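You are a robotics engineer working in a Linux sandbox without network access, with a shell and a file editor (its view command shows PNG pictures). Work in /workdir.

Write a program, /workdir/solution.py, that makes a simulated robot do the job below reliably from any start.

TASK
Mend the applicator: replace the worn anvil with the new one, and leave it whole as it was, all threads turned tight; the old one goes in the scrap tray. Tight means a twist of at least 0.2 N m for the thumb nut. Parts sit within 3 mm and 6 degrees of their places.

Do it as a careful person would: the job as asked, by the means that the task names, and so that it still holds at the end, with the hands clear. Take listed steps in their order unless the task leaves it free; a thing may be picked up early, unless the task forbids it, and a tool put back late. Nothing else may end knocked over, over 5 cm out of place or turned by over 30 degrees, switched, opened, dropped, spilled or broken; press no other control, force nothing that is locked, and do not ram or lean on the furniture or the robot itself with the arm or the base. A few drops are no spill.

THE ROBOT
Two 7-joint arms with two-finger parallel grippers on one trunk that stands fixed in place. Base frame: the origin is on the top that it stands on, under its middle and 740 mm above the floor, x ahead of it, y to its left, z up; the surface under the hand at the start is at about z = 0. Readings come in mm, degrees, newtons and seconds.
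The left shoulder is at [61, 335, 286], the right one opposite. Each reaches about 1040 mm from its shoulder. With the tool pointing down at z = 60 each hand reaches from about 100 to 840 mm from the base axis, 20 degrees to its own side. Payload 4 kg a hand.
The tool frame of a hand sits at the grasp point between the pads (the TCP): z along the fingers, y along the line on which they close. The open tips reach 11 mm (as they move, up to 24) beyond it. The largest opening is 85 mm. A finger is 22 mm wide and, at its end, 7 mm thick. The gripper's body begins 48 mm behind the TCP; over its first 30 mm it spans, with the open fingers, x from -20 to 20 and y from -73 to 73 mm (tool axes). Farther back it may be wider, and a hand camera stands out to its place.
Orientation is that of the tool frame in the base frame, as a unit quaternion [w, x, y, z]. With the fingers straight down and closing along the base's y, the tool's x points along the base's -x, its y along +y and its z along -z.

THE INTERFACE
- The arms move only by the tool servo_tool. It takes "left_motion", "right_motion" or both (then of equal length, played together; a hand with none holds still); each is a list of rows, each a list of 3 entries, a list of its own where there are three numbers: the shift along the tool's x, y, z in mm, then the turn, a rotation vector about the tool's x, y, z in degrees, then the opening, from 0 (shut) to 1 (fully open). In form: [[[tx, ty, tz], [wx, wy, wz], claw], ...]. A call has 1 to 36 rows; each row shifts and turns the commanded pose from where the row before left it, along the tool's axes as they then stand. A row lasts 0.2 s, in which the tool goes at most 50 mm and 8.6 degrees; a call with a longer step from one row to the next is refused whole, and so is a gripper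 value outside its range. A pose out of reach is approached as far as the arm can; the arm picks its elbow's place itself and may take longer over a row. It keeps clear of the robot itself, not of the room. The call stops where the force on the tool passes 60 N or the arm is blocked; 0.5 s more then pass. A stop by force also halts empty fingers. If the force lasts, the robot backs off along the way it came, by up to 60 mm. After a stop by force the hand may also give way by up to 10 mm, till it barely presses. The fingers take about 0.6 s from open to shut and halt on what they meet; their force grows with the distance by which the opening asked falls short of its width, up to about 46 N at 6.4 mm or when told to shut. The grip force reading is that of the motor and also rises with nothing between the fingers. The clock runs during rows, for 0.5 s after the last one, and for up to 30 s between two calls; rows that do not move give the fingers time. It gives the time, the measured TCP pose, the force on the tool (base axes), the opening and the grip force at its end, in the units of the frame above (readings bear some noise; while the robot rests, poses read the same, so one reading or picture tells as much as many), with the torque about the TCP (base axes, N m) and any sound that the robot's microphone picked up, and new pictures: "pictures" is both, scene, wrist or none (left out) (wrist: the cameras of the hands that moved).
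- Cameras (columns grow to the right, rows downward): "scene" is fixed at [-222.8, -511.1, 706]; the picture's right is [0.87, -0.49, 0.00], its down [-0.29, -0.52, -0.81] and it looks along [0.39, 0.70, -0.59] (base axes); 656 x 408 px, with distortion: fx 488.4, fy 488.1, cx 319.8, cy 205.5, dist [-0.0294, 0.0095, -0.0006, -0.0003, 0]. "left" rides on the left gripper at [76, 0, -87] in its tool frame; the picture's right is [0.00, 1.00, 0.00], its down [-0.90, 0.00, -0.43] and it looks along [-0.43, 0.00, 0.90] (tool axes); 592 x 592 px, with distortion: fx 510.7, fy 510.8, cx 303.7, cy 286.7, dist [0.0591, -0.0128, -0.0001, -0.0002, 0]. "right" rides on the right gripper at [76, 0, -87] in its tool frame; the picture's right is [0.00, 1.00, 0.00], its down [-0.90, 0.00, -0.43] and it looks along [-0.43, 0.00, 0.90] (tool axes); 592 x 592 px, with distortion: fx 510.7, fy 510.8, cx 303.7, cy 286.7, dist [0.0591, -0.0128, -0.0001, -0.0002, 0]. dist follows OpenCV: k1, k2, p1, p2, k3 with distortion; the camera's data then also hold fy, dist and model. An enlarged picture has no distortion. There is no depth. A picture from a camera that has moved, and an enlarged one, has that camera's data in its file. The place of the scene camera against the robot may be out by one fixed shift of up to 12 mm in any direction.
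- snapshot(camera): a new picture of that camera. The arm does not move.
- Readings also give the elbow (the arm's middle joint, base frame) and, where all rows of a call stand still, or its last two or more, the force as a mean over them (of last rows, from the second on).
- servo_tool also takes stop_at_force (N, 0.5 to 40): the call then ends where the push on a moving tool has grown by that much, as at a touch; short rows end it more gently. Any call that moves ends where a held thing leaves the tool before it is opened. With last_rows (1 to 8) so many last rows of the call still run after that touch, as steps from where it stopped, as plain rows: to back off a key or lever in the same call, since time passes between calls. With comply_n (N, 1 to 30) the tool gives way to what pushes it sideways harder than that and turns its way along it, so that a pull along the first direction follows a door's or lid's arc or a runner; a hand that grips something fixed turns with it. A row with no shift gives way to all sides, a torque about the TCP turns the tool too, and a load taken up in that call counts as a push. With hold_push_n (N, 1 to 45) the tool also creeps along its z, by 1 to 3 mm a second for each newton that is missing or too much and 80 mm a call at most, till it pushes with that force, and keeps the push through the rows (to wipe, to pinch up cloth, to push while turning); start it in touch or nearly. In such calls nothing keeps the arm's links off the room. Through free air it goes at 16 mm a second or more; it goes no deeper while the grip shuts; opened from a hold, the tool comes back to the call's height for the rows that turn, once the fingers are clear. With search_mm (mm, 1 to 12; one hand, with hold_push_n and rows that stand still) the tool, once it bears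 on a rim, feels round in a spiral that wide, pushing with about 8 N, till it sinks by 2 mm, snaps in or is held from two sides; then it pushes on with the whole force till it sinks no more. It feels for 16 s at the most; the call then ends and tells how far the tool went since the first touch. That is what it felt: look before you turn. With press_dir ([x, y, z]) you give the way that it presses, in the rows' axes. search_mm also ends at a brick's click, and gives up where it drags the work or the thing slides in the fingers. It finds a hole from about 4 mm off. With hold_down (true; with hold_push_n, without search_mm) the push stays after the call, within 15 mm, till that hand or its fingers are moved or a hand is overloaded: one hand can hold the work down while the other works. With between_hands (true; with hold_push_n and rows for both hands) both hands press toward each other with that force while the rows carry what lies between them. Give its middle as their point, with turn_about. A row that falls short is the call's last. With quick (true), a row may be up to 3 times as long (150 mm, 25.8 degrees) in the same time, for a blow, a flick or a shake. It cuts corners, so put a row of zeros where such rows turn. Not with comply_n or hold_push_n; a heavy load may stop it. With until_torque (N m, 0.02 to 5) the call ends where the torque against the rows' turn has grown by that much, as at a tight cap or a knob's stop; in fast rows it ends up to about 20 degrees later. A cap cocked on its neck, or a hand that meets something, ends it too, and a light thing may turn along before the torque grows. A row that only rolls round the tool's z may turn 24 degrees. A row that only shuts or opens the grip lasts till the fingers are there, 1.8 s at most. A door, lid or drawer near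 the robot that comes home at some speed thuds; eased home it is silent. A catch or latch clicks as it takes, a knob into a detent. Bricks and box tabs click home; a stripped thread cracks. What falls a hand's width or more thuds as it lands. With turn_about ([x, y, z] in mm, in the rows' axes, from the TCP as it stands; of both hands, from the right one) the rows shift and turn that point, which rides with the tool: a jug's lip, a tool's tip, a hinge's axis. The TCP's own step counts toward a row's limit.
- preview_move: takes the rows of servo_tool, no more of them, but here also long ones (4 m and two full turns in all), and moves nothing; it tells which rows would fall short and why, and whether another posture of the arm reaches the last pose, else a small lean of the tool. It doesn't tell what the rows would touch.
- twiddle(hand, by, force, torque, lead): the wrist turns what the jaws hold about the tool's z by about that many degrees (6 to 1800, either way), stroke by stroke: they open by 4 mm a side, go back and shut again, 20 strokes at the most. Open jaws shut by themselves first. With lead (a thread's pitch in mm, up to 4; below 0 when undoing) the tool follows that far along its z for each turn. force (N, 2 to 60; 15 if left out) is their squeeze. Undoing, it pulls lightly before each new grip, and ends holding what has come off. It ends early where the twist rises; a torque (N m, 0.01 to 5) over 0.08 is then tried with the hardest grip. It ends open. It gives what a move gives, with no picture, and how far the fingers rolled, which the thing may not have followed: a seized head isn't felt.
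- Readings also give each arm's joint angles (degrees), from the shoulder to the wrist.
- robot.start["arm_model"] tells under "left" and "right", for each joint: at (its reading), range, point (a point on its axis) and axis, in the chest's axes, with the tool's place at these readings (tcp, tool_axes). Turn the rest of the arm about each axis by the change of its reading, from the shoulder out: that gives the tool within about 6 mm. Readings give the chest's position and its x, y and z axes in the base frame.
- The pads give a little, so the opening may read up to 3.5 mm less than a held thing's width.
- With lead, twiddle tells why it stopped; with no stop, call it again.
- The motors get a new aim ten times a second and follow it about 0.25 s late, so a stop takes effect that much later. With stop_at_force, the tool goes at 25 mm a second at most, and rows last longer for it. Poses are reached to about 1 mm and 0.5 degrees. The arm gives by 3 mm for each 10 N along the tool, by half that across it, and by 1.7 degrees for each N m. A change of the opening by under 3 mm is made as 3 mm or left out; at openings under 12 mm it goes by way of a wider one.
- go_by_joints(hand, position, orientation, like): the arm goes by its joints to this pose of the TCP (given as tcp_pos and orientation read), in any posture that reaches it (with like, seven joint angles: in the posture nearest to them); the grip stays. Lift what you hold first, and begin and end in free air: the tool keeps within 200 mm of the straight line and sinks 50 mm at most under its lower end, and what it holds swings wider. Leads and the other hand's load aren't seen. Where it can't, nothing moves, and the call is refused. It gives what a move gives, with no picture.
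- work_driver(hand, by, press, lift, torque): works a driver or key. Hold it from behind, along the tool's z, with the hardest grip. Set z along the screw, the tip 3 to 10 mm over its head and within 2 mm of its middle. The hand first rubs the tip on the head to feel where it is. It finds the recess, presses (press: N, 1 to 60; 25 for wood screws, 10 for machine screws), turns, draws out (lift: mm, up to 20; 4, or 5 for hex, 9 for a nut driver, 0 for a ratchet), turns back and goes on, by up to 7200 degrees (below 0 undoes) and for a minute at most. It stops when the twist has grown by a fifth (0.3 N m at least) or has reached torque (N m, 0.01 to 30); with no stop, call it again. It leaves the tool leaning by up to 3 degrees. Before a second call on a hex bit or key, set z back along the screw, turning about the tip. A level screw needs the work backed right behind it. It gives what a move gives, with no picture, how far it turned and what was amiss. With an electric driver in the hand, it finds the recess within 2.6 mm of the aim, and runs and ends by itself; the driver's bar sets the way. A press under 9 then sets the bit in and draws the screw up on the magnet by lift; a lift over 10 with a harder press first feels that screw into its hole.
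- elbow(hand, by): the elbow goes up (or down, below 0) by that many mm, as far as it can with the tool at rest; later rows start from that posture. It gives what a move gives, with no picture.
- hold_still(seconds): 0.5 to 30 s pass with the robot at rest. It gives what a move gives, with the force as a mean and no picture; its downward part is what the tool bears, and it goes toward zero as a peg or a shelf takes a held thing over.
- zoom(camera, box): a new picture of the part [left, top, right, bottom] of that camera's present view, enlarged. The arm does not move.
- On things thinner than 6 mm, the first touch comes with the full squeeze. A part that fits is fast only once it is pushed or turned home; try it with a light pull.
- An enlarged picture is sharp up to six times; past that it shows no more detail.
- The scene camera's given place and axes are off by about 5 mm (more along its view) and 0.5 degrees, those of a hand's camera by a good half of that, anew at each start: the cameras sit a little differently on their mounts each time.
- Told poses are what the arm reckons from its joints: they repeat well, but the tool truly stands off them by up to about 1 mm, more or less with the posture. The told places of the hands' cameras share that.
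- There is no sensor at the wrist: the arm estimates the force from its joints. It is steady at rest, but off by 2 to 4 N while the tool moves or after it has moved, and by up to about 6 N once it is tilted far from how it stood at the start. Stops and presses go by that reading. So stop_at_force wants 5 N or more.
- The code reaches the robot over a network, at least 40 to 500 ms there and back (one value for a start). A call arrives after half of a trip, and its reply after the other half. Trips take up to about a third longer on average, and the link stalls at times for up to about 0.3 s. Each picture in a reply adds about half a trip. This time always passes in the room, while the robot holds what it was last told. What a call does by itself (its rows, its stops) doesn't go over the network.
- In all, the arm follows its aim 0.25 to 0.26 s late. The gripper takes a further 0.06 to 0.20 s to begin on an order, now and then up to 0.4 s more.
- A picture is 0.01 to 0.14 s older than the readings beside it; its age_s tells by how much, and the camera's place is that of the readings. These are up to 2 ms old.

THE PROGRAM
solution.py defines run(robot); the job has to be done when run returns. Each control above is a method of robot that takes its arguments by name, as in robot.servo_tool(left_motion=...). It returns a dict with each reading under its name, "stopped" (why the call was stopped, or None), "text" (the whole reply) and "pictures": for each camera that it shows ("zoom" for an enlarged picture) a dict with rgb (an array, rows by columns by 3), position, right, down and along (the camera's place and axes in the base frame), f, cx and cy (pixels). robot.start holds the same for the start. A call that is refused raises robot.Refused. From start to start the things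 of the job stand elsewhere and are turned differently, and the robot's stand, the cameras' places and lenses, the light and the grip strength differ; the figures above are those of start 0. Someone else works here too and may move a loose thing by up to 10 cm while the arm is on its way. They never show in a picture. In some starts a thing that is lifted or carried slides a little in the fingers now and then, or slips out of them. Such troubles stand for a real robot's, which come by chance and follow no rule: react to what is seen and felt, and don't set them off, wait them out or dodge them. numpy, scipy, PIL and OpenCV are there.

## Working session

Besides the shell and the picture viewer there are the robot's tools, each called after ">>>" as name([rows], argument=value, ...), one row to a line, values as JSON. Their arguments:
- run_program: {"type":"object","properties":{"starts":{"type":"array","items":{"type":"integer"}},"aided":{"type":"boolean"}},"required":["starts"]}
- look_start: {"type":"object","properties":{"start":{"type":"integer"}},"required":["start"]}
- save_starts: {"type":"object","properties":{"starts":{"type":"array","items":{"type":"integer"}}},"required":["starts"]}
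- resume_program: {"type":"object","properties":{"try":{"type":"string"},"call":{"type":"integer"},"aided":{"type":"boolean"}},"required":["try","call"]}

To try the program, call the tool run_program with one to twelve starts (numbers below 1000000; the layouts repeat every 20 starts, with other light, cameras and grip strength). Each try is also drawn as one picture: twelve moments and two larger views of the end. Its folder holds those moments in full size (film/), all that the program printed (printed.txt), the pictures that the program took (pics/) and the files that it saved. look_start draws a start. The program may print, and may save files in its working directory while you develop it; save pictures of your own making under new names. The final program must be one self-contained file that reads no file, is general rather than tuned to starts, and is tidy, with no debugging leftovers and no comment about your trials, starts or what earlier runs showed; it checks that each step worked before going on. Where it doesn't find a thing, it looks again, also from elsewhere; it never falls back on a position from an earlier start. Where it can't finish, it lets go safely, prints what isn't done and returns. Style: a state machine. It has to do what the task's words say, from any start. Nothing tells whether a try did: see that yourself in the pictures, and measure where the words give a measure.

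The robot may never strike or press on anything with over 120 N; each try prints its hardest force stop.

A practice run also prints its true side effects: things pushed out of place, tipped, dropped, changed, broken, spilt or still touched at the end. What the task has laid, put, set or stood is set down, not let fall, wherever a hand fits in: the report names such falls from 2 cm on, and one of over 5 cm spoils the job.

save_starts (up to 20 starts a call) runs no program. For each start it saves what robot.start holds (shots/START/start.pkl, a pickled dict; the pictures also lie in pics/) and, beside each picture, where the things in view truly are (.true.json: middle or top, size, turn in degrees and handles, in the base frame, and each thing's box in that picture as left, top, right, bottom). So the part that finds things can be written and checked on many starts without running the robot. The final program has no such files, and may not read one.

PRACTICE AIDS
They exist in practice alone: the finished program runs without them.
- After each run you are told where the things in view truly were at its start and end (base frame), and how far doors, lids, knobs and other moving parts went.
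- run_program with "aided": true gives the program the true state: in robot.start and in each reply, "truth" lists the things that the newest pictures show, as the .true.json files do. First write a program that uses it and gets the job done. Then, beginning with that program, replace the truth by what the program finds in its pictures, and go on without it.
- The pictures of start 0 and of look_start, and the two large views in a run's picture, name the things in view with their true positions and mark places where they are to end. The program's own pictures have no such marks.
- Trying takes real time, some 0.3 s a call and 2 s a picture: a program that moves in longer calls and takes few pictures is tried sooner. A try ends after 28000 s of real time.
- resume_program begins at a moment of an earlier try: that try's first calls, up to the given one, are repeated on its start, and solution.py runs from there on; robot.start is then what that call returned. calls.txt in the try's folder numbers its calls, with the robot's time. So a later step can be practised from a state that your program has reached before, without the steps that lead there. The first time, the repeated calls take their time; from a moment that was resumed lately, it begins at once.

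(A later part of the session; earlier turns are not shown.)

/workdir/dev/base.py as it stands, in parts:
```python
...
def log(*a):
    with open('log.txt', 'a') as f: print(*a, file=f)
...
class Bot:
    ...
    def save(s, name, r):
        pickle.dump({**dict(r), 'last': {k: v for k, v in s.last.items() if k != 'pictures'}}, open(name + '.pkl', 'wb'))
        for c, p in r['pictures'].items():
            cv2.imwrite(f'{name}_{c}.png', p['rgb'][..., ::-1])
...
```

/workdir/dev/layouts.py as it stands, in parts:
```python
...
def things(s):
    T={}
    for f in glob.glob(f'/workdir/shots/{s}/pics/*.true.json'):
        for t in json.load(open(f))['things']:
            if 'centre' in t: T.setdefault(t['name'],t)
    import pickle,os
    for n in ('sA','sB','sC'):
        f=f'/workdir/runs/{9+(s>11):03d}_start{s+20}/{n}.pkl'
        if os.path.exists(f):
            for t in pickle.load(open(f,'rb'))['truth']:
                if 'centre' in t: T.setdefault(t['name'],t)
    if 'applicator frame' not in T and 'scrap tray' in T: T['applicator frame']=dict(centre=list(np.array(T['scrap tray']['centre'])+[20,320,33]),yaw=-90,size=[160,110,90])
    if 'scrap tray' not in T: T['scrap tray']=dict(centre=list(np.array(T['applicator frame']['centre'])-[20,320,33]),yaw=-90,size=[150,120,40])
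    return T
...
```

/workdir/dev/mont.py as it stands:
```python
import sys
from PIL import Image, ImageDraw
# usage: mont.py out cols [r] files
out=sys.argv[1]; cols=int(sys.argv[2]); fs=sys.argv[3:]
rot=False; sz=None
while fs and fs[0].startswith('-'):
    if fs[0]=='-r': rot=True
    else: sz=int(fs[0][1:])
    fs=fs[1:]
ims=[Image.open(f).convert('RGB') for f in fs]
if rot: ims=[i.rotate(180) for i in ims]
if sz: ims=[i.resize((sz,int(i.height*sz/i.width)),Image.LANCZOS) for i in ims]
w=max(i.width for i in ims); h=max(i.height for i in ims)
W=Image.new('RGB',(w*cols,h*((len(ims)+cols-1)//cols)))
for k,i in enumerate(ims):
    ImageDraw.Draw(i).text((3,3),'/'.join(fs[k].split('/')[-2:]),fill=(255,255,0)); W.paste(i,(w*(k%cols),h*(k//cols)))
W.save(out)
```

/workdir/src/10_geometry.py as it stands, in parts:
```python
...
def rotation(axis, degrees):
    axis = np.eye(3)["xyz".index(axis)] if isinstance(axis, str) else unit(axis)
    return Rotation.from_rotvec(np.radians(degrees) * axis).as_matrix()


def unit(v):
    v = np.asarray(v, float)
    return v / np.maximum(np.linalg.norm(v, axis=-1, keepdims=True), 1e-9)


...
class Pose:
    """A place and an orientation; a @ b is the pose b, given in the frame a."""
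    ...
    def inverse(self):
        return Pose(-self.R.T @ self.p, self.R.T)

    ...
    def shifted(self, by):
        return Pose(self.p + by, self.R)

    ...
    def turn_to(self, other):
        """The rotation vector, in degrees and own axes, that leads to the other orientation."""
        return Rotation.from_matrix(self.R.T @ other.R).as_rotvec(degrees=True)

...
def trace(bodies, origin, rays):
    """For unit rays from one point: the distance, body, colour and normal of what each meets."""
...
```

View /workdir/pics/m.png

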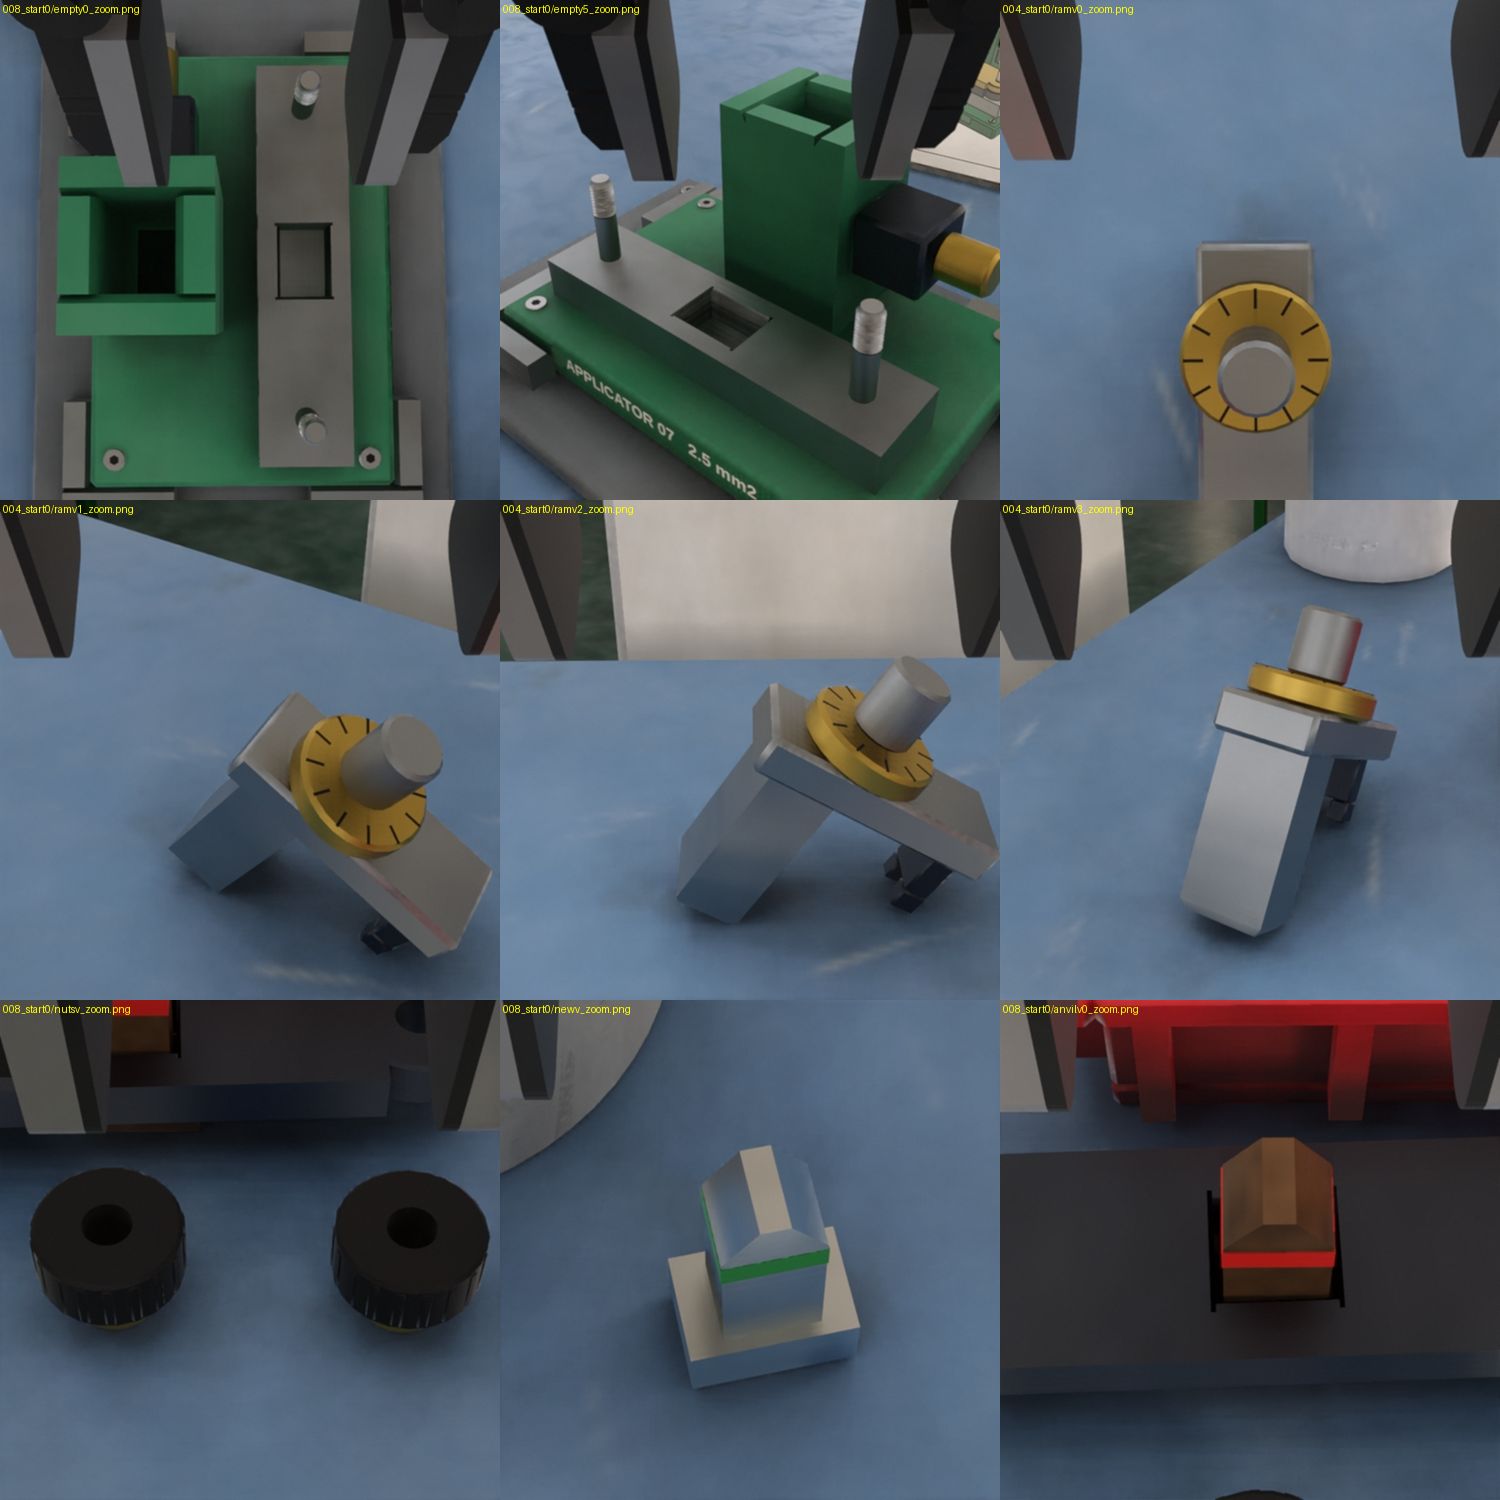

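```bash
cd /workdir; cat > src/00_head.py <<'E'
import itertools

import cv2
import numpy as np
from scipy.spatial.transform import Rotation
E
cat > src/20_pictures.py <<'E'
# ---------------------------------------------------------------- pictures

# Ranges of log(red / green), log(blue / green) and log brightness against the bench top.
TINTS = {
    "any": [(-9, 9), (-9, 9), (-9, 9)],
    "bench": [(-0.45, -0.12), (0.06, 0.45), (-0.6, 0.6)],
    "steel": [(-0.06, 0.12), (-0.12, 0.08), (-0.5, 0.9)],
    "green": [(-1.3, -0.4), (-0.8, -0.15), (-1.6, 0.3)],
    "brass": [(0.12, 0.5), (-1.4, -0.5), (-0.8, 0.5)],
    "dark": [(-0.15, 0.15), (-0.15, 0.25), (-3, -0.55)],
    "red": [(0.7, 2.5), (-0.3, 0.3), (-1.5, 0.3)],
    "brown": [(0.25, 0.65), (-0.7, -0.2), (-1.2, 0.1)],
    "white": [(-0.03, 0.16), (-0.14, 0.05), (0.3, 2)],
}
COLOUR = {name: index for index, name in enumerate(TINTS)}
TINT_RANGES = np.array(list(TINTS.values()), np.float32)
TINT_SLACK = np.array([0.06, 0.08, 0.15], np.float32)


def tint_of(rgb):
    level = np.log(rgb + 0.06)
    return np.stack([level[..., 0] - level[..., 1], level[..., 2] - level[..., 1],
                     level.mean(-1)], -1)


def likeness(tint, colour):
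    """From 0 to 1: how well the tints suit a colour, or each its own colour."""
    ranges = TINT_RANGES[colour]
    outside = np.maximum(0, np.maximum(ranges[..., 0] - tint, tint - ranges[..., 1]))
    return np.exp(-0.5 * np.sum((outside / TINT_SLACK) ** 2, -1))


class Camera:
    """What is learnt of the hand camera: its error of place and the gain of its colours."""

    def __init__(self):
        self.error, self.gain = Pose(), np.full(3, 1 / 90, np.float32)


class View:
    """One picture, free of distortion, with the bodies that were in the hand at the time."""

    def __init__(self, picture, camera, near_bodies=()):
        self.camera, self.near_bodies = camera, list(near_bodies)
        self.f, self.centre = picture["f"], np.array([picture["cx"], picture["cy"]])
        self.told = Pose(picture["position"], Rotation.from_matrix(
            np.c_[picture["right"], picture["down"], picture["along"]]).as_matrix())
        rgb = np.ascontiguousarray(picture["rgb"])
        if np.any(picture.get("dist", 0)):
            matrix = np.array([[self.f, 0, self.centre[0]], [0, self.f, self.centre[1]], [0, 0, 1]])
            rgb = cv2.undistort(rgb, matrix, np.array(picture["dist"], float))
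        self.raw = cv2.GaussianBlur(rgb.astype(np.float32), (0, 0), 0.8)
        self.size = np.array(rgb.shape[1::-1])

    @property
    def pose(self):
        return self.told @ self.camera.error

    def project(self, points):
        local = self.pose.inverse().points(points)
        depth = np.maximum(local[..., 2:], 1.0)
        return self.f * local[..., :2] / depth + self.centre, depth[..., 0]

    def rays(self, pixels):
        flat = (np.asarray(pixels, float) - self.centre) / self.f
        return unit(np.concatenate([flat, np.ones_like(flat[..., :1])], -1)) @ self.pose.R.T

    def on_level(self, pixels, height):
        rays, eye = self.rays(pixels), self.pose.p
        return eye + rays * (height - eye[2]) / np.minimum(rays[..., 2:], -0.05)

    def shows(self, pixels, border=4):
        return np.all((pixels > border) & (pixels < self.size - 1 - border), -1)

    def colours(self, pixels):
        """The balanced colours at a two-dimensional array of pixels."""
        return cv2.remap(self.raw, pixels.astype(np.float32), None, cv2.INTER_LINEAR,
                         borderMode=cv2.BORDER_REPLICATE) * self.camera.gain


class Edges:
    """The visible edge points of a body in one view, and the picture's edges near each."""

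    CANDIDATES = 4

    def __init__(self, view, body, others, reach_mm):
        self.view = view
        rows, eye = body.shape.edges, view.pose.p
        points = body.pose.points(rows[:, :3])
        along, before, after = (rows[:, k:k + 3] @ body.pose.R.T for k in (3, 6, 9))
        pixels, depth = view.project(points)
        outline = np.sum(before * (points - eye), 1) * np.sum(after * (points - eye), 1) <= 0
        along = view.project(points + along)[0] - pixels
        keep = outline & view.shows(pixels) & (np.linalg.norm(along, axis=1) > 0.25 * view.f / depth)
        points, pixels, depth, along = points[keep], pixels[keep], depth[keep], unit(along[keep])
        across = along[:, ::-1] * [1, -1]
        scene = [body] + [b for b in [*others, *view.near_bodies] if b is not body]
        keep, sides = self._visible(scene, points, pixels, across)
        self.points, self.pixels, self.across = points[keep], pixels[keep], across[keep]
        self.count, self.scale = len(self.points), view.f / depth[keep]
        moved = view.project(self.points[:, None] + 0.1 * np.eye(3))[0] - self.pixels[:, None]
        self.gradient = np.sum(moved * self.across[:, None], 2) / 0.1
        self.offsets = self.strengths = np.zeros((0, self.CANDIDATES))
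        if self.count:
            reach = int(np.clip(reach_mm * np.median(self.scale), 4, 70))
            self._measure(along[keep], sides[:, keep], reach)

    def _visible(self, scene, points, pixels, across):
        """Which points part two unlike surfaces in plain sight, and the colours of those."""
        view, eye = self.view, self.view.pose.p
        rays = view.rays(np.vstack([pixels - 2 * across, pixels + 2 * across]))
        distance, which, colour, normal = (a.reshape(2, len(points), *a.shape[1:])
                                           for a in trace(scene, eye, rays))
        behind = np.minimum(distance, 1e4) - np.linalg.norm(points - eye, axis=1)
        slack = 1 + 6 * np.linalg.norm(points - eye, axis=1) / view.f
        own = (which == 0) & (np.abs(behind) < slack)
        unlike = ((colour[0] != colour[1]) | (np.sum(normal[0] * normal[1], 1) < 0.85)
                  | (behind.max(0) > 2 * slack))
        return own.any(0) & (behind.min(0) > -slack) & unlike, np.maximum(colour, 0)

    def _measure(self, along, sides, reach):
        """Finds the strongest steps of the right colours across each point."""
        steps = np.arange(-reach - 3, reach + 4)
        line = self.pixels[:, None] + steps[:, None] * self.across[:, None]
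        spread = 0.4 * self.scale[:, None] * along
        profile = np.mean([self.view.colours(line + k * spread[:, None]) for k in (-1, 0, 1)], 0)
        slope = np.linalg.norm(profile[:, 2:] - profile[:, :-2], axis=2)
        lower, middle, upper = slope[:, 1:-3], slope[:, 2:-2], slope[:, 3:-1]
        contrast = middle / (profile[:, 3:-3].mean(2) + 0.3)
        tint = tint_of(profile)
        suits = ((0.1 + 0.9 * likeness(tint[:, :-6], sides[0][:, None]))
                 * (0.1 + 0.9 * likeness(tint[:, 6:], sides[1][:, None])))
        peak = (middle >= lower) & (middle > upper) & self.view.shows(line[:, 3:-3])
        strength = peak * suits * contrast ** 2 / (contrast ** 2 + 0.09 ** 2)
        offset = steps[3:-3] + 0.5 * (upper - lower) / np.maximum(2 * middle - lower - upper, 1e-6)
        best = np.argsort(-strength, 1)[:, :self.CANDIDATES]
        self.strengths = np.take_along_axis(strength, best, 1)
        self.offsets = np.where(self.strengths > 0, np.take_along_axis(offset, best, 1), 0)

    def by_motion(self, frame):
        """Pixels of shift for each mm along, and each degree about, the axes of a frame."""
        turn = np.radians(np.cross(self.points - frame.p, self.gradient))
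        return np.hstack([self.gradient @ frame.R, turn @ frame.R])


def motion(values):
    return Pose(values[:3], Rotation.from_rotvec(values[3:], degrees=True).as_matrix())


def align(edges, slopes, search):
    """The parameters, in units of their expected spread, that lay the edges on the pictures'."""
    offsets, strengths = (np.vstack([getattr(e, name) for e in edges])
                          for name in ("offsets", "strengths"))
    grain = np.maximum(0.9, 0.22 * np.concatenate([e.scale for e in edges]))[:, None]

    def merit(guesses, blur, every=1):
        miss = (offsets[::every] - (guesses @ slopes[::every].T)[..., None]) / (blur * grain[::every])
        match = np.max(strengths[::every] * np.exp(-0.5 * miss ** 2), -1)
        return every * np.log(match + 0.1).sum(-1) - 4 * np.sum(guesses ** 2, -1)

    def descend(guess, blurs):
        for blur in blurs:
            miss = (offsets - (slopes @ guess)[:, None]) / (blur * grain)
            match = strengths * np.exp(-0.5 * miss ** 2)
            mass = match.sum(1) + 1e-9
            weighted = slopes.T * mass / (mass + 0.1) / (3 * blur * grain[:, 0]) ** 2
            guess = np.linalg.solve(weighted @ slopes + np.eye(len(guess)),
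                                    weighted @ (np.sum(match * offsets, 1) / mass))
        return guess

    starts, blurs = np.zeros((1, slopes.shape[1])), [2, 2, 1.5, 1.5, 1, 1, 1, 1]
    if search:
        guesses = np.random.default_rng(0).normal(size=(1200, slopes.shape[1]))
        ranks = np.argsort(-merit(guesses, 5, 1 + len(slopes) // 300))
        starts, blurs = np.vstack([starts, guesses[ranks[:8]]]), [6, 5, 4, 4, 3, 3] + blurs
    found = np.array([descend(start, blurs) for start in starts])
    best = found[np.argmax(merit(found, 1))]
    miss = (offsets - (slopes @ best)[:, None]) / (1.5 * grain)
    return best, float(np.mean(np.max(strengths * np.exp(-0.5 * miss ** 2), 1)))


def fit(views, body, others, spread, axes=Pose()):
    """Moves the body till its edges suit the views; gives the share of them that do, 0 to 1.

    `spread` is how far it may be off, in mm along and degrees about the given axes.
    """
    spread, support = np.array(spread, float), 0.0
    for share in (1.0, 0.5, 0.5):
        frame = Pose(body.middle, axes.R)
        reach = share * (2.5 * spread[:3].max() + 1.5 * np.radians(spread[3:].max()) * body.shape.radius)
        edges = [Edges(view, body, others, reach + 1) for view in views]
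        if sum(e.count for e in edges) < 20:
            return 0.0
        slopes = np.vstack([e.by_motion(frame) for e in edges]) * spread * share
        found, support = align(edges, slopes, search=share == 1)
        body.pose = frame @ motion(found * spread * share) @ frame.inverse() @ body.pose
    return support
E
cat > dev/dims.py <<'E'
# parametric models for dimension fitting
D=dict(bx=55,by=80,bz=20,kx0=-38,kx1=-6,ky=67.5,px=9.5,py=13.5,sr=4,sz=72,tx0=6,tx1=50,ty=22,tz=98,hx0=14.5,hx1=41.5,hy=13.5,
 scx=47,scy=72,scr=3.8,scz=20.6,ox0=15,ox1=41,oy=-50,oz0=45,oz1=72,
 ly=49,lx=16,er=13.5,hr=5,kw=9,gw=11.5,
 nr=13,nz0=9,nh=4,cr=8,
 az=10,ap=7,ab=7.2,ab0=31,ab1=34,as_=35,arx=6,ary=2,
 st=12,rx0=-58,rx1=16,ry=15,rz0=52,rz1=64,dx=-11,dr=19,dz0=65,dz1=72,shr=9,
 pw=11,pt=7.5,pl=21,ptip=0,
 nx=80,ny=105)
def tip(w):
    return 24.3-13.3*(max(w-10,0)/75)**2.3
def build(G,d):
    box,disc,about,Shape,Solid,rectangle=(G[k] for k in 'box disc about Shape Solid rectangle'.split())
    class O: pass
    o=O(); o.__dict__.update(d); S={}
    S['frame']=Shape(box(about(o.bx),about(o.by),(8,o.bz),'green'),
      box((o.kx0,o.kx1),about(o.ky),(o.bz,40),'steel',side='any',holes=[box(about(o.px,-22),about(o.py),(28,40))]),
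      *[disc(o.sr,(40,o.sz),'steel',(-22,y),side='any') for y in (-54,54)],
      box((o.tx0,o.tx1),about(o.ty),(o.bz,o.tz),'green',holes=[box((o.hx0,o.hx1),about(o.hy),(40,o.tz))]),
      *[disc(o.scr,(o.bz,o.scz),'steel',(i*o.scx,j*o.scy),side='any') for i in(-1,1) for j in(-1,1)],
      box((o.ox0,o.ox1),(o.oy,-o.ty),(o.oz0,o.oz1),'dark'),
      box(about(9,28),(-70,o.oy),(50,68),exact=False))
    def plate(h,w,c,side):
        return Shape(box(about(o.lx),about(o.ly),(0,h),c,side=side,holes=[box(about(w),about(w),(0,h))]+[disc(o.hr,(0,h),at=(0,y)) for y in(-54,54)][:0]),
          *[disc(o.er,(0,h),c,(0,y),side=side,holes=[disc(o.hr,(0,h),at=(0,y))]) for y in(-54,54)])
    S['keeper']=plate(10,o.kw,'dark','dark'); S['guide']=plate(8,o.gw,'brass','any')
    S['nut']=Shape(disc(o.nr,(o.nz0,21),'dark',holes=[disc(o.nh,(o.nz0,21))]),disc(o.cr,(0,o.nz0),'any'))
    def anvil(top,side,band):
        return Shape(box(about(8),about(12),(0,o.az),top,side=side),box(about(o.ap),about(o.ap),(o.az,o.as_),top,side=side),
          box(about(o.ab),about(o.ab),(o.ab0,o.ab1),band),
          Solid(rectangle(about(o.ap),about(o.ap),o.as_),rectangle(about(o.arx),about(o.ary),43),top,side),spacing=1)
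    S['new']=anvil('steel','any','green'); S['worn']=anvil('brown','brown','red')
    S['ram']=Shape(box(about(o.st),about(o.st),(0,o.rz0),'steel',side='any'),box((o.rx0,o.rx1),about(o.ry),(o.rz0,o.rz1),'steel',side='any'),
      disc(o.dr,(o.dz0,o.dz1),'brass',(o.dx,0)),disc(o.shr,(o.dz1,92),'steel',(o.dx,0),side='any'),
      box((-56,-44),about(7),(27,o.rz0),'dark',exact=False))
    def hand(w):
        t=tip(w)+o.ptip; L=[]
        for s in(-1,1):
            y=lambda a,b:sorted((s*(w/2+a),s*(w/2+b)))
            L+=[box(about(o.pw),y(0,o.pt),(t-o.pl,t),'any'),box(about(11),y(0,7),(t-38,t-o.pl),exact=False),box(about(8),y(7,16),(t-38,t-8),'dark',exact=False),
                box(about(14),y(1,24),(t-75,t-o.pl-3),'dark',exact=False)]
        return Shape(*L,spacing=1)
    S['hand']=hand
    return S
E
cat > dev/lib.py <<'E'
import glob,pickle,numpy as np,cv2,sys
np.set_printoptions(suppress=True,precision=2,linewidth=200)
def source(upto='99'): return '\n\n'.join(open(f).read() for f in sorted(glob.glob('/workdir/src/*.py')) if f.split('/')[-1][:2]<=upto)
def load(upto='99'):
    G={}; exec(compile(source(upto),'sol','exec'),G); return G
def rd(n):
    f=n if n.endswith('.pkl') else glob.glob('/workdir/runs/'+n.split('/')[0]+('_start0/' if '_' not in n.split('/')[0] else '/')+n.split('/')[1]+'.pkl')[0]
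    r=pickle.load(open(f,'rb')); pic=r['pictures'].get('zoom') or r['pictures'].get('right'); return r,pic,r.get('last',r)
def tool(G,L):
    q=L['right_orientation']; return G['Pose'](L['right_tcp_pos'],G['Rotation'].from_quat([*q[1:],q[0]]).as_matrix())
def overlay(view,edges,k=1,gain=1.5):
    im=np.clip(view.raw[...,::-1]*gain,0,255).astype(np.uint8); im=cv2.resize(im,None,fx=k,fy=k,interpolation=cv2.INTER_CUBIC)
    for e in edges:
        g=np.maximum(.9,.22*e.scale)[:,None]*1.5; m=np.max(e.strengths*np.exp(-.5*(e.offsets/g)**2),1) if e.count else []
        for p,s in zip(e.pixels,m):
            q=np.round(((p+.5)*k-.5)*16).astype(int); cv2.circle(im,tuple(map(int,q)),12,(0,255,255) if s>.4 else (255,0,255),-1,cv2.LINE_AA,4)
    return im[::-1,::-1].copy()
def montage(ims,cols,out='/workdir/pics/m.png',size=None,labels=None):
    if size: ims=[cv2.resize(i,(size,size),interpolation=cv2.INTER_AREA) for i in ims]
    if labels:
        for i,l in zip(ims,labels): cv2.putText(i,str(l),(3,14),0,.45,(255,255,255),1,cv2.LINE_AA)
    ims=list(ims)+[np.zeros_like(ims[0])]*(-len(ims)%cols)
    cv2.imwrite(out,np.vstack([np.hstack(ims[i:i+cols]) for i in range(0,len(ims),cols)]))
E
python dev/mont.py pics/m.png 4 -r -380 runs/003_start0/fing{0,20,40,80}_zoom.png runs/008_start0/{afterguide0,afterguide2,keeper_grip,guide_up,anvil_pre}_zoom.png runs/007_start0/{ram_grip,ram_up,nut_up0}_zoom.png
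```

```text
Traceback (most recent call last):
  File "/workdir/dev/mont.py", line 10, in <module>
    ims=[Image.open(f).convert('RGB') for f in fs]
         ~~~~~~~~~~^^^
FileNotFoundError: [Errno 2] No such file or directory: 'runs/003_start0/fing0_zoom.png'
```

View /workdir/pics/m.png

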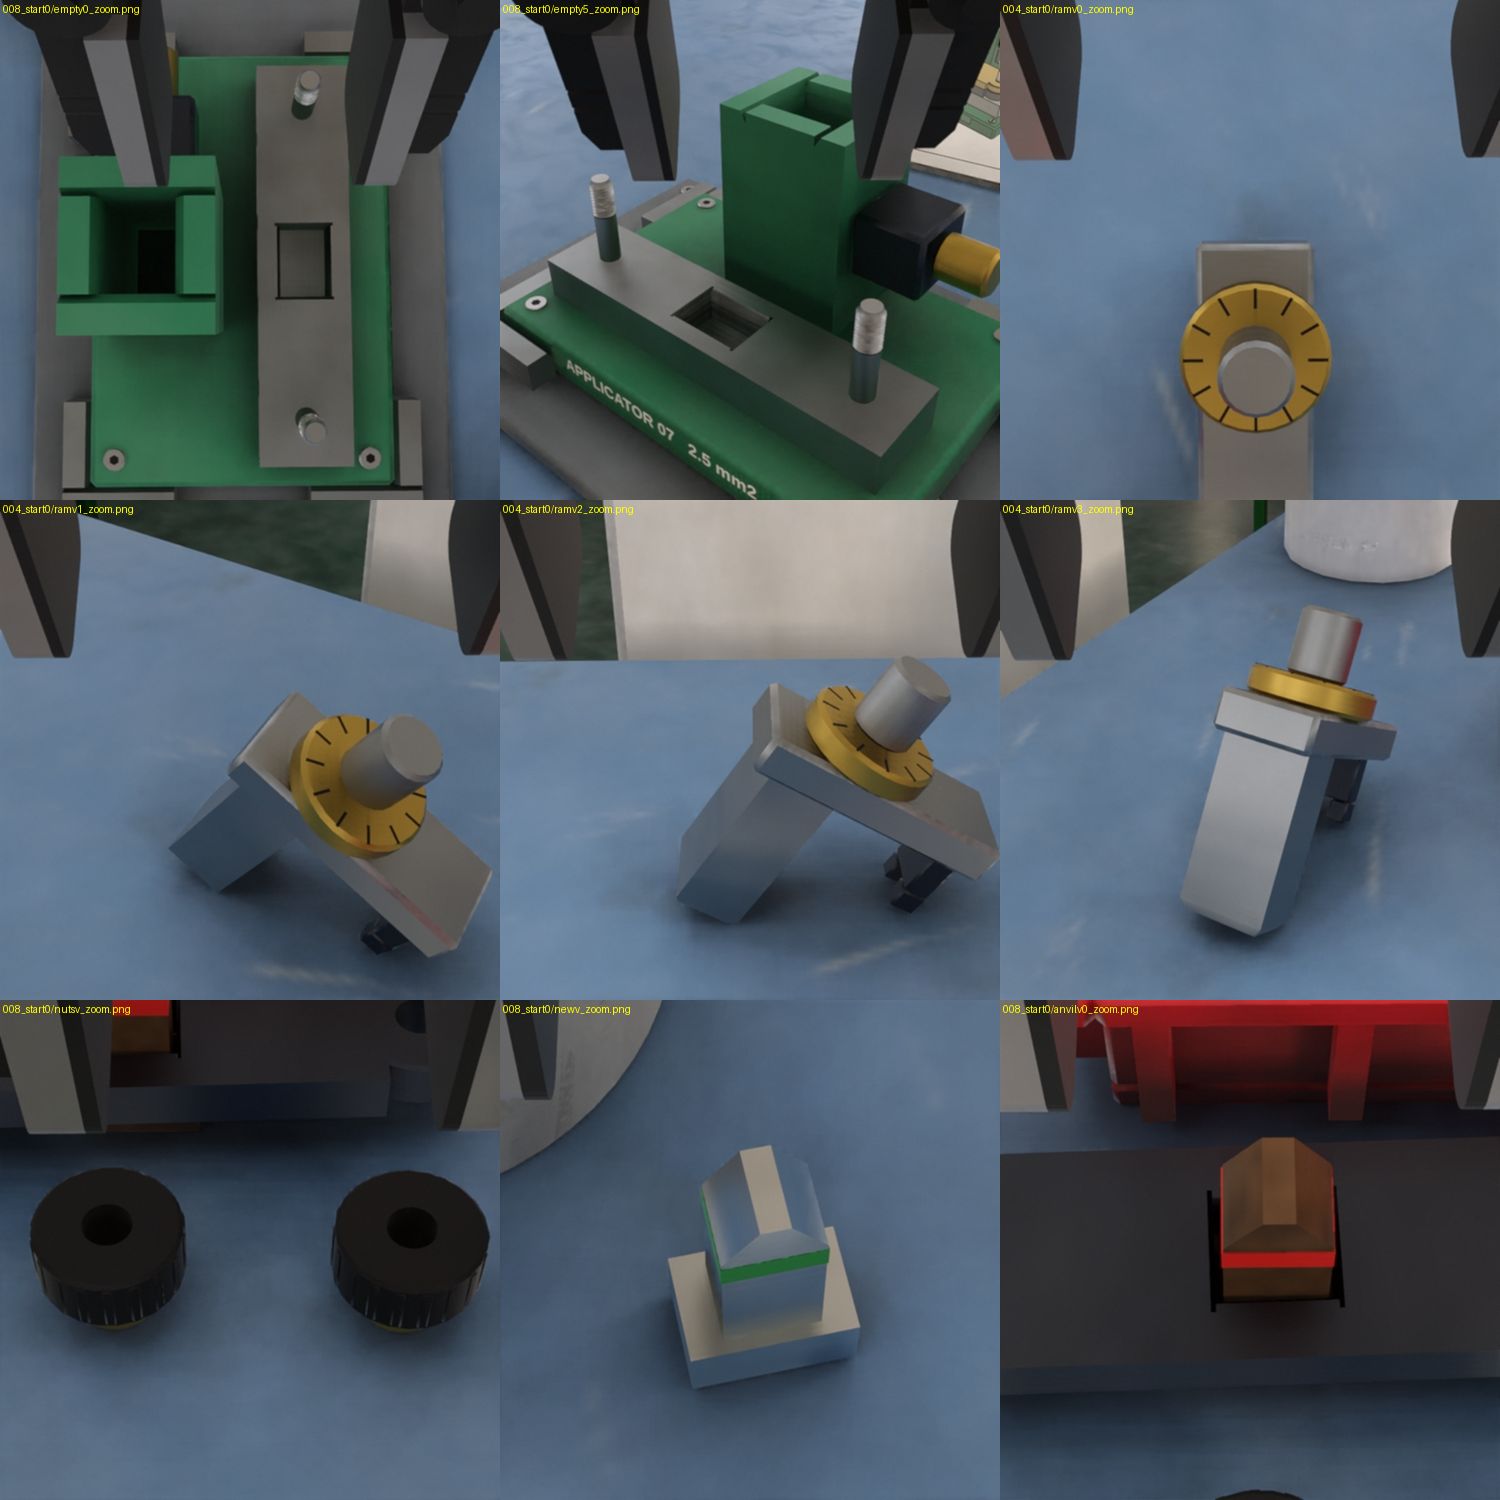

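```bash
cd /workdir; cat > dev/bundle.py <<'E'
import sys,json; sys.path.insert(0,'/workdir/dev')
from lib import *; import dims
from scipy.spatial import cKDTree
G=load('20'); globals().update({k:v for k,v in G.items() if not k.startswith('__')})
d=dict(dims.D)
try: d.update(json.load(open('/workdir/dev/dims.json')))
except FileNotFoundError: pass
def gain_of(start):
    r,pic,L=rd(f'{start}/sA'); x=pic['rgb'].reshape(-1,3).astype(float); m=(x[:,2]>x[:,0]*1.2)&(x[:,1]>45)
    return np.full(3,1/np.exp(np.log(np.median(x[m],0)).mean()),np.float32)
class B(Body):
    def __init__(s,kind,pose,spread=None,parent=None):
        s.kind,s.local,s.spread,s.parent=kind,pose,spread,parent
    @property
    def pose(s): return s.parent.pose@s.local if s.parent else s.local
    @pose.setter
    def pose(s,p): s.local=p
    def shape_in(s,S): return S['hand'](s.w) if s.kind=='hand' else S[s.kind]
def assembly(F,kinds,free=True):
    at=dict(worn=(-22,0,28),keeper=(-22,0,40),guide=(-22,0,50),ram=(28,0,46),nut1=(-22,54,58),nut2=(-22,-54,58))
    return [F]+[B(k.rstrip('12'),Pose(at[k]),[.2,.2,1e-3,1e-3,1e-3,.1] if free and k[:3]!='nut' else None,F) for k in kinds]
shots=[]
def add(name,cam,bodies,usehand=False):
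    r,pic,L=rd(name); h=B('hand',tool(G,L)); h.w=L['right_gripper_width']
    v=View(pic,cam,[h]); v.name=name; v.told0=v.told; v.shift=np.zeros(3); shots.append((v,bodies,usehand))
def solve(free,rounds=(3,2,1.5,1,1,1),dsig=1.0):
    for rnd,reach in enumerate(rounds):
        S=dims.build(G,d); SD={k:dims.build(G,{**d,k:d[k]+1e-4}) for k in free}
        cols={}; n=0
        def col(key,k):
            nonlocal n
            if key not in cols: cols[key]=slice(n,n+k); n+=k
            return cols[key]
        blocks=[]; E=[]; prior={}
        for v,bodies,usehand in shots:
            for b in bodies+v.near_bodies: b.shape=b.shape_in(S)
            v.edges=[]
            for b in bodies+(v.near_bodies if usehand else []):
                e=Edges(v,b,bodies,reach*1.2); v.edges.append(e)
                if not e.count: continue
                J={}; J[col(('cam',id(v.camera)),6).start]=-e.by_motion(v.pose)*np.array([2,2,2,.3,.3,.3])*(1 if rnd==0 else .5)
                if b.kind!='hand': J[col(('view',id(v)),3).start]=-e.gradient*.15
                for o in (b,b.parent):
                    if o is not None and o.spread is not None: J[col(('b',id(o)),6).start]=e.by_motion(Pose(o.pose.p))*o.spread
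                if free:
                    idx=cKDTree(b.shape.edges[:,:3]).query(b.pose.inverse().points(e.points))[1]
                    for k in free:
                        e2=b.shape_in(SD[k]).edges if b.kind!='hand' or k[0]=='p' else b.shape.edges
                        if len(e2)!=len(b.shape.edges): continue
                        dp=(e2[idx,:3]-b.shape.edges[idx,:3])/1e-4
                        if np.abs(dp).max()>0: J[col(k,1).start]=np.sum((dp@b.pose.R.T)*e.gradient,1)[:,None]*dsig
                blocks.append(J); E.append(e)
        A=np.zeros((sum(e.count for e in E),n)); i=0
        for J,e in zip(blocks,E):
            for c,M in J.items(): A[i:i+e.count,c:c+M.shape[1]]=M
            i+=e.count
        off,st=(np.vstack([getattr(e,k) for e in E]) for k in('offsets','strengths')); grain=np.maximum(.9,.22*np.concatenate([e.scale for e in E]))[:,None]
        x=np.zeros(n)
        for blur in np.linspace(reach*2,max(1,reach*.8),8):
            miss=(off-(A@x)[:,None])/(blur*grain); m=st*np.exp(-.5*miss**2); mass=m.sum(1)+1e-9
            W=A.T*mass/(mass+.1)/(3*blur*grain[:,0])**2; H=W@A+np.eye(n); x=np.linalg.solve(H,W@(np.sum(m*off,1)/mass))
        sd=np.sqrt(np.diag(np.linalg.inv(H))); done=set()
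        for v,bodies,_ in shots:
            if id(v.camera) not in done and ('cam',id(v.camera)) in cols:
                done.add(id(v.camera)); v.camera.error=v.camera.error@motion(x[cols['cam',id(v.camera)]]*np.array([2,2,2,.3,.3,.3])*(1 if rnd==0 else .5))
            if ('view',id(v)) in cols:
                s=x[cols['view',id(v)]]*.15; v.shift=v.shift+s; v.told=v.told.shifted(s); v.near_bodies[0].local=v.near_bodies[0].local.shifted(s)
            for b in bodies:
                if id(b) not in done and ('b',id(b)) in cols:
                    done.add(id(b)); m=motion(x[cols['b',id(b)]]*b.spread); b.local=Pose(b.local.p+m.p,m.R@b.local.R)
        for k in free:
            if k in cols: d[k]=float(d[k]+x[cols[k]][0]*dsig)
        print('round',rnd,'support %.3f'%np.mean(np.max(st*np.exp(-.5*((off-(A@x)[:,None])/(1.5*grain))**2),1)),flush=True)
    if free: print(' '.join(f'{k}={d[k]:.2f}({sd[cols[k]][0]*dsig:.2f})' for k in free if k in cols))
def show(sel,cols,size=500):
    ims=[];lab=[];S=dims.build(G,d)
    for i in sel:
        v,bodies,uh=shots[i]
        for b in bodies+v.near_bodies: b.shape=b.shape_in(S)
        ims.append(overlay(v,[Edges(v,b,bodies,1.5) for b in bodies+v.near_bodies])); lab.append(v.name)
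    montage(ims,cols,size=size,labels=lab)
def report():
    seen=set()
    for v,bodies,_ in shots:
        if id(v.camera) not in seen: seen.add(id(v.camera)); print('cam',v.name,v.camera.error.p,Pose().turn_to(v.camera.error))
        for b in bodies:
            if id(b) not in seen and b.spread is not None and b.parent is None: seen.add(id(b)); print('  ',v.name,b.kind,b.local.p,Pose().turn_to(b.local))
    print('shifts',np.std([v.shift for v,_,_ in shots],0))
ALL='worn keeper guide ram nut1 nut2'.split(); PL=[1,1,1e-3,1e-3,1e-3,.5]
def frame(p=(190,200,0)): return B('frame',Pose(p),PL)
E
cat > dev/b1.py <<'E'
from bundle import *
cam=Camera(); cam.gain[:]=1/95
A=assembly(frame(),ALL)
for n in ['002/z%d'%i for i in range(7)]+['003/z%d'%i for i in (1,2,3,5)]: add(n,cam,A)
F=frame()
for i in range(6): add('008/empty%d'%i,cam,[F])
A2=assembly(frame(),['worn','keeper'])
for i in range(3): add('008/afterguide%d'%i,cam,A2)
A3=assembly(frame(),['worn','keeper','guide'])
for i in range(3): add('008/guidev%d'%i,cam,A3)
solve([],(4,3,2))
solve([k for k in d if k not in('pw','pt','pl','ptip','nx','ny')],(3,2,2,1.5,1,1))
report(); json.dump(d,open('dev/dims_new.json','w'))
show([1,3,8,11,12,16,17,19,21],3)
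E
rm -f pics/m.png; time python dev/b1.py
```

```text
Traceback (most recent call last):
  File "/workdir/dev/b1.py", line 4, in <module>
    for n in ['002/z%d'%i for i in range(7)]+['003/z%d'%i for i in (1,2,3,5)]: add(n,cam,A)
                                                                               ~~~^^^^^^^^^
  File "/workdir/dev/bundle.py", line 24, in add
    r,pic,L=rd(name); h=B('hand',tool(G,L)); h.w=L['right_gripper_width']
                                 ~~~~^^^^^
  File "/workdir/dev/lib.py", line 10, in tool
    q=L['right_orientation']; return G['Pose'](L['right_tcp_pos'],G['Rotation'].from_quat([*q[1:],q[0]]).as_matrix())
      ~^^^^^^^^^^^^^^^^^^^^^
KeyError: 'right_orientation'

real	0m0.621s
user	0m0.598s
sys	0m0.092s
```

View /workdir/pics/m.png

```text
The path /workdir/pics/m.png does not exist. Please provide a valid path.
```

```bash
cd /workdir; python - <<'E'
import sys; sys.path.insert(0,'dev')
from lib import *
G=load('20')
r,pic,L=rd('002/z1'); print(r.keys())
for n in ['003/z1','008/empty0','008/empty1','008/nutsv','008/guide_up','009_start20/f0','009_start20/sA','009_start20/c1']:
    r,pic,L=rd(n); T=tool(G,L); C=G['Pose'](pic['position'],np.c_[pic['right'],pic['down'],pic['along']]); M=T.inverse()@C
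    print(n,M.p,np.round(M.R.T.ravel(),4).tolist(),pic['f'],pic['cx'],pic['cy'],pic.get('dist'),pic['rgb'].shape)
E
```

```text
dict_keys(['stopped', 'text', '1.98 times; it has an f, cx and cy of its own', 'truth', 'pictures'])Traceback (most recent call last):
  File "<stdin>", line 6, in <module>
  File "/workdir/dev/lib.py", line 10, in tool
    q=L['right_orientation']; return G['Pose'](L['right_tcp_pos'],G['Rotation'].from_quat([*q[1:],q[0]]).as_matrix())
      ~^^^^^^^^^^^^^^^^^^^^^
KeyError: 'right_orientation'
```

```bash
cd /workdir; python - <<'E'
import sys; sys.path.insert(0,'dev')
from lib import *
G=load('20')
for n in ['004/ramv1','007/ram_up','008/empty0','008/empty1','008/nutsv','008/guide_up','009_start20/f0','009_start20/sA','009_start20/c1']:
    r,pic,L=rd(n)
    if 'right_orientation' not in L: print(n,'no'); continue
    T=tool(G,L); C=G['Pose'](pic['position'],np.c_[pic['right'],pic['down'],pic['along']]); M=T.inverse()@C
    print(n,M.p,np.round(M.R.T.ravel(),4).tolist(),pic['f'],pic['cx'],pic['cy'],pic.get('dist'),pic['rgb'].shape)
E
```

```text
004/ramv1 [ 75.92   0.02 -86.13] [-0.0009, 1.0, -0.0009, -0.9029, -0.0013, -0.4298, -0.4299, 0.0004, 0.9029] 1100.3 298.4 299.4 None (592, 592, 3)
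007/ram_up [ 75.76  -0.31 -85.91] [0.0009, 1.0, -0.0006, -0.9034, 0.0007, -0.4287, -0.4287, 0.0009, 0.9034] 612.7 300.1 280.5 None (592, 592, 3)
008/empty0 [ 75.49   0.14 -85.98] [0.0003, 1.0, -0.0012, -0.9027, -0.0003, -0.4303, -0.4303, 0.0012, 0.9027] 882.1 301.2 296.2 None (592, 592, 3)
008/empty1 [ 76.07   0.65 -86.36] [-0.0018, 1.0, -0.0012, -0.9032, -0.0021, -0.4291, -0.4291, 0.0005, 0.9033] 879.6 300.3 296.2 None (592, 592, 3)
008/nutsv [ 75.53   0.26 -86.06] [-0.0014, 1.0, -0.0012, -0.9028, -0.0016, -0.4299, -0.4299, 0.0006, 0.9028] 1586.6 302.7 299.6 None (592, 592, 3)
008/guide_up [ 76.     0.04 -85.9 ] [0.0002, 1.0, -0.0022, -0.9026, -0.0009, -0.4304, -0.4304, 0.002, 0.9026] 520.7 303.8 287.3 None (592, 592, 3)
009_start20/f0 [ 75.98  -0.73 -86.36] [-0.0014, 1.0, 0.0009, -0.903, -0.0008, -0.4297, -0.4297, -0.0014, 0.903] 1013.0 303.1 16.7 None (592, 592, 3)
009_start20/sA [ 76.32  -0.61 -86.09] [-0.0008, 1.0, 0.0012, -0.9027, -0.0003, -0.4303, -0.4303, -0.0015, 0.9028] 510.7 303.7 286.7 [ 0.06 -0.01 -0.   -0.    0.  ] (592, 592, 3)
009_start20/c1 [ 76.43  -0.89 -86.07] [-0.0006, 1.0, 0.0005, -0.9025, -0.0004, -0.4308, -0.4308, -0.0007, 0.9025] 787.5 299.2 296.2 None (592, 592, 3)
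```

```bash
cd /workdir; cat >> dev/lib.py <<'E'
import functools
@functools.lru_cache(None)
def _mount(folder):
    from scipy.spatial.transform import Rotation as Ro
    ps,Rs=[],[]
    for f in sorted(glob.glob(folder+'/*.pkl'))[:30]:
        r,pic,L=rd(f)
        if pic is None or 'right_orientation' not in L: continue
        q=L['right_orientation']; R=Ro.from_quat([*q[1:],q[0]]).as_matrix()
        ps.append(R.T@(pic['position']-np.array(L['right_tcp_pos']))); Rs.append(R.T@np.c_[pic['right'],pic['down'],pic['along']])
    return np.mean(ps,0),Ro.from_matrix(np.array(Rs)).mean().as_matrix()
def mount(G,name):
    s=name.split('/')[0]; return G['Pose'](*_mount('/workdir/runs/'+(s if '_' in s else '008_start0')))
E
python - <<'E'
s=open('/workdir/dev/bundle.py').read()
s=s.replace("""h=B('hand',tool(G,L)); h.w=L['right_gripper_width']
    v=View(pic,cam,[h]);""","""h=B('hand',None); h.w=L.get('right_gripper_width',w)
    v=View(pic,cam,[h]); h.local=v.told@mount(G,name).inverse();""").replace("usehand=False):","usehand=False,w=85):")
open('/workdir/dev/bundle.py','w').write(s)
E
rm -f pics/m.png; time python dev/b1.py
```

```text
round 0 support 0.229
round 1 support 0.309
round 2 support 0.329
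round 0 support 0.492
round 1 support 0.546
round 2 support 0.548
round 3 support 0.552
round 4 support 0.555
round 5 support 0.554
bx=54.73(0.03) by=79.62(0.04) bz=24.19(0.06) kx0=-38.23(0.03) kx1=-6.00(0.03) ky=70.10(0.04) px=9.38(0.07) py=13.39(0.07) sr=3.79(0.03) sz=71.17(0.09) tx0=6.50(0.03) tx1=49.10(0.04) ty=24.32(0.02) tz=98.27(0.05) hx0=15.11(0.05) hx1=40.56(0.05) hy=15.71(0.03) scx=46.14(0.03) scy=70.20(0.04) scr=3.84(0.02) scz=24.86(0.09) ox0=14.98(0.07) ox1=40.31(0.07) oy=-48.59(0.05) oz0=48.28(0.21) oz1=72.53(0.08) ly=47.05(0.06) lx=16.08(0.02) er=13.42(0.03) hr=4.50(0.06) kw=7.92(0.10) gw=9.65(0.05) nr=12.72(0.03) nz0=9.38(0.11) nh=4.25(0.04) cr=7.44(0.16) az=10.14(0.97) ap=6.65(0.03) ab=6.66(0.05) ab0=31.26(0.15) ab1=36.01(0.14) as_=36.00(0.10) arx=5.95(0.08) ary=2.05(0.06) st=11.09(0.20) rx0=-57.36(0.15) rx1=16.76(0.15) ry=15.00(0.03) rz0=53.87(0.08) rz1=62.88(0.07) dx=-11.36(0.15) dr=18.26(0.04) dz0=64.49(0.11) dz1=73.12(0.08) shr=8.95(0.04)
cam 002/z0 [2.51 2.89 5.78] [-0.14 -0.09  0.2 ]
   002/z0 frame [190.58 199.8   -0.  ] [ 0.   -0.    0.13]
   008/empty0 frame [190.35 199.58  -0.  ] [ 0.   -0.    0.16]
   008/afterguide0 frame [190.46 199.51   0.  ] [ 0.   -0.    0.15]
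   008/guidev0 frame [190.55 199.55   0.  ] [ 0.   -0.    0.16]
shifts [0.15 0.17 0.2 ]
real	0m54.853s
user	1m0.801s
sys	0m2.929s
```

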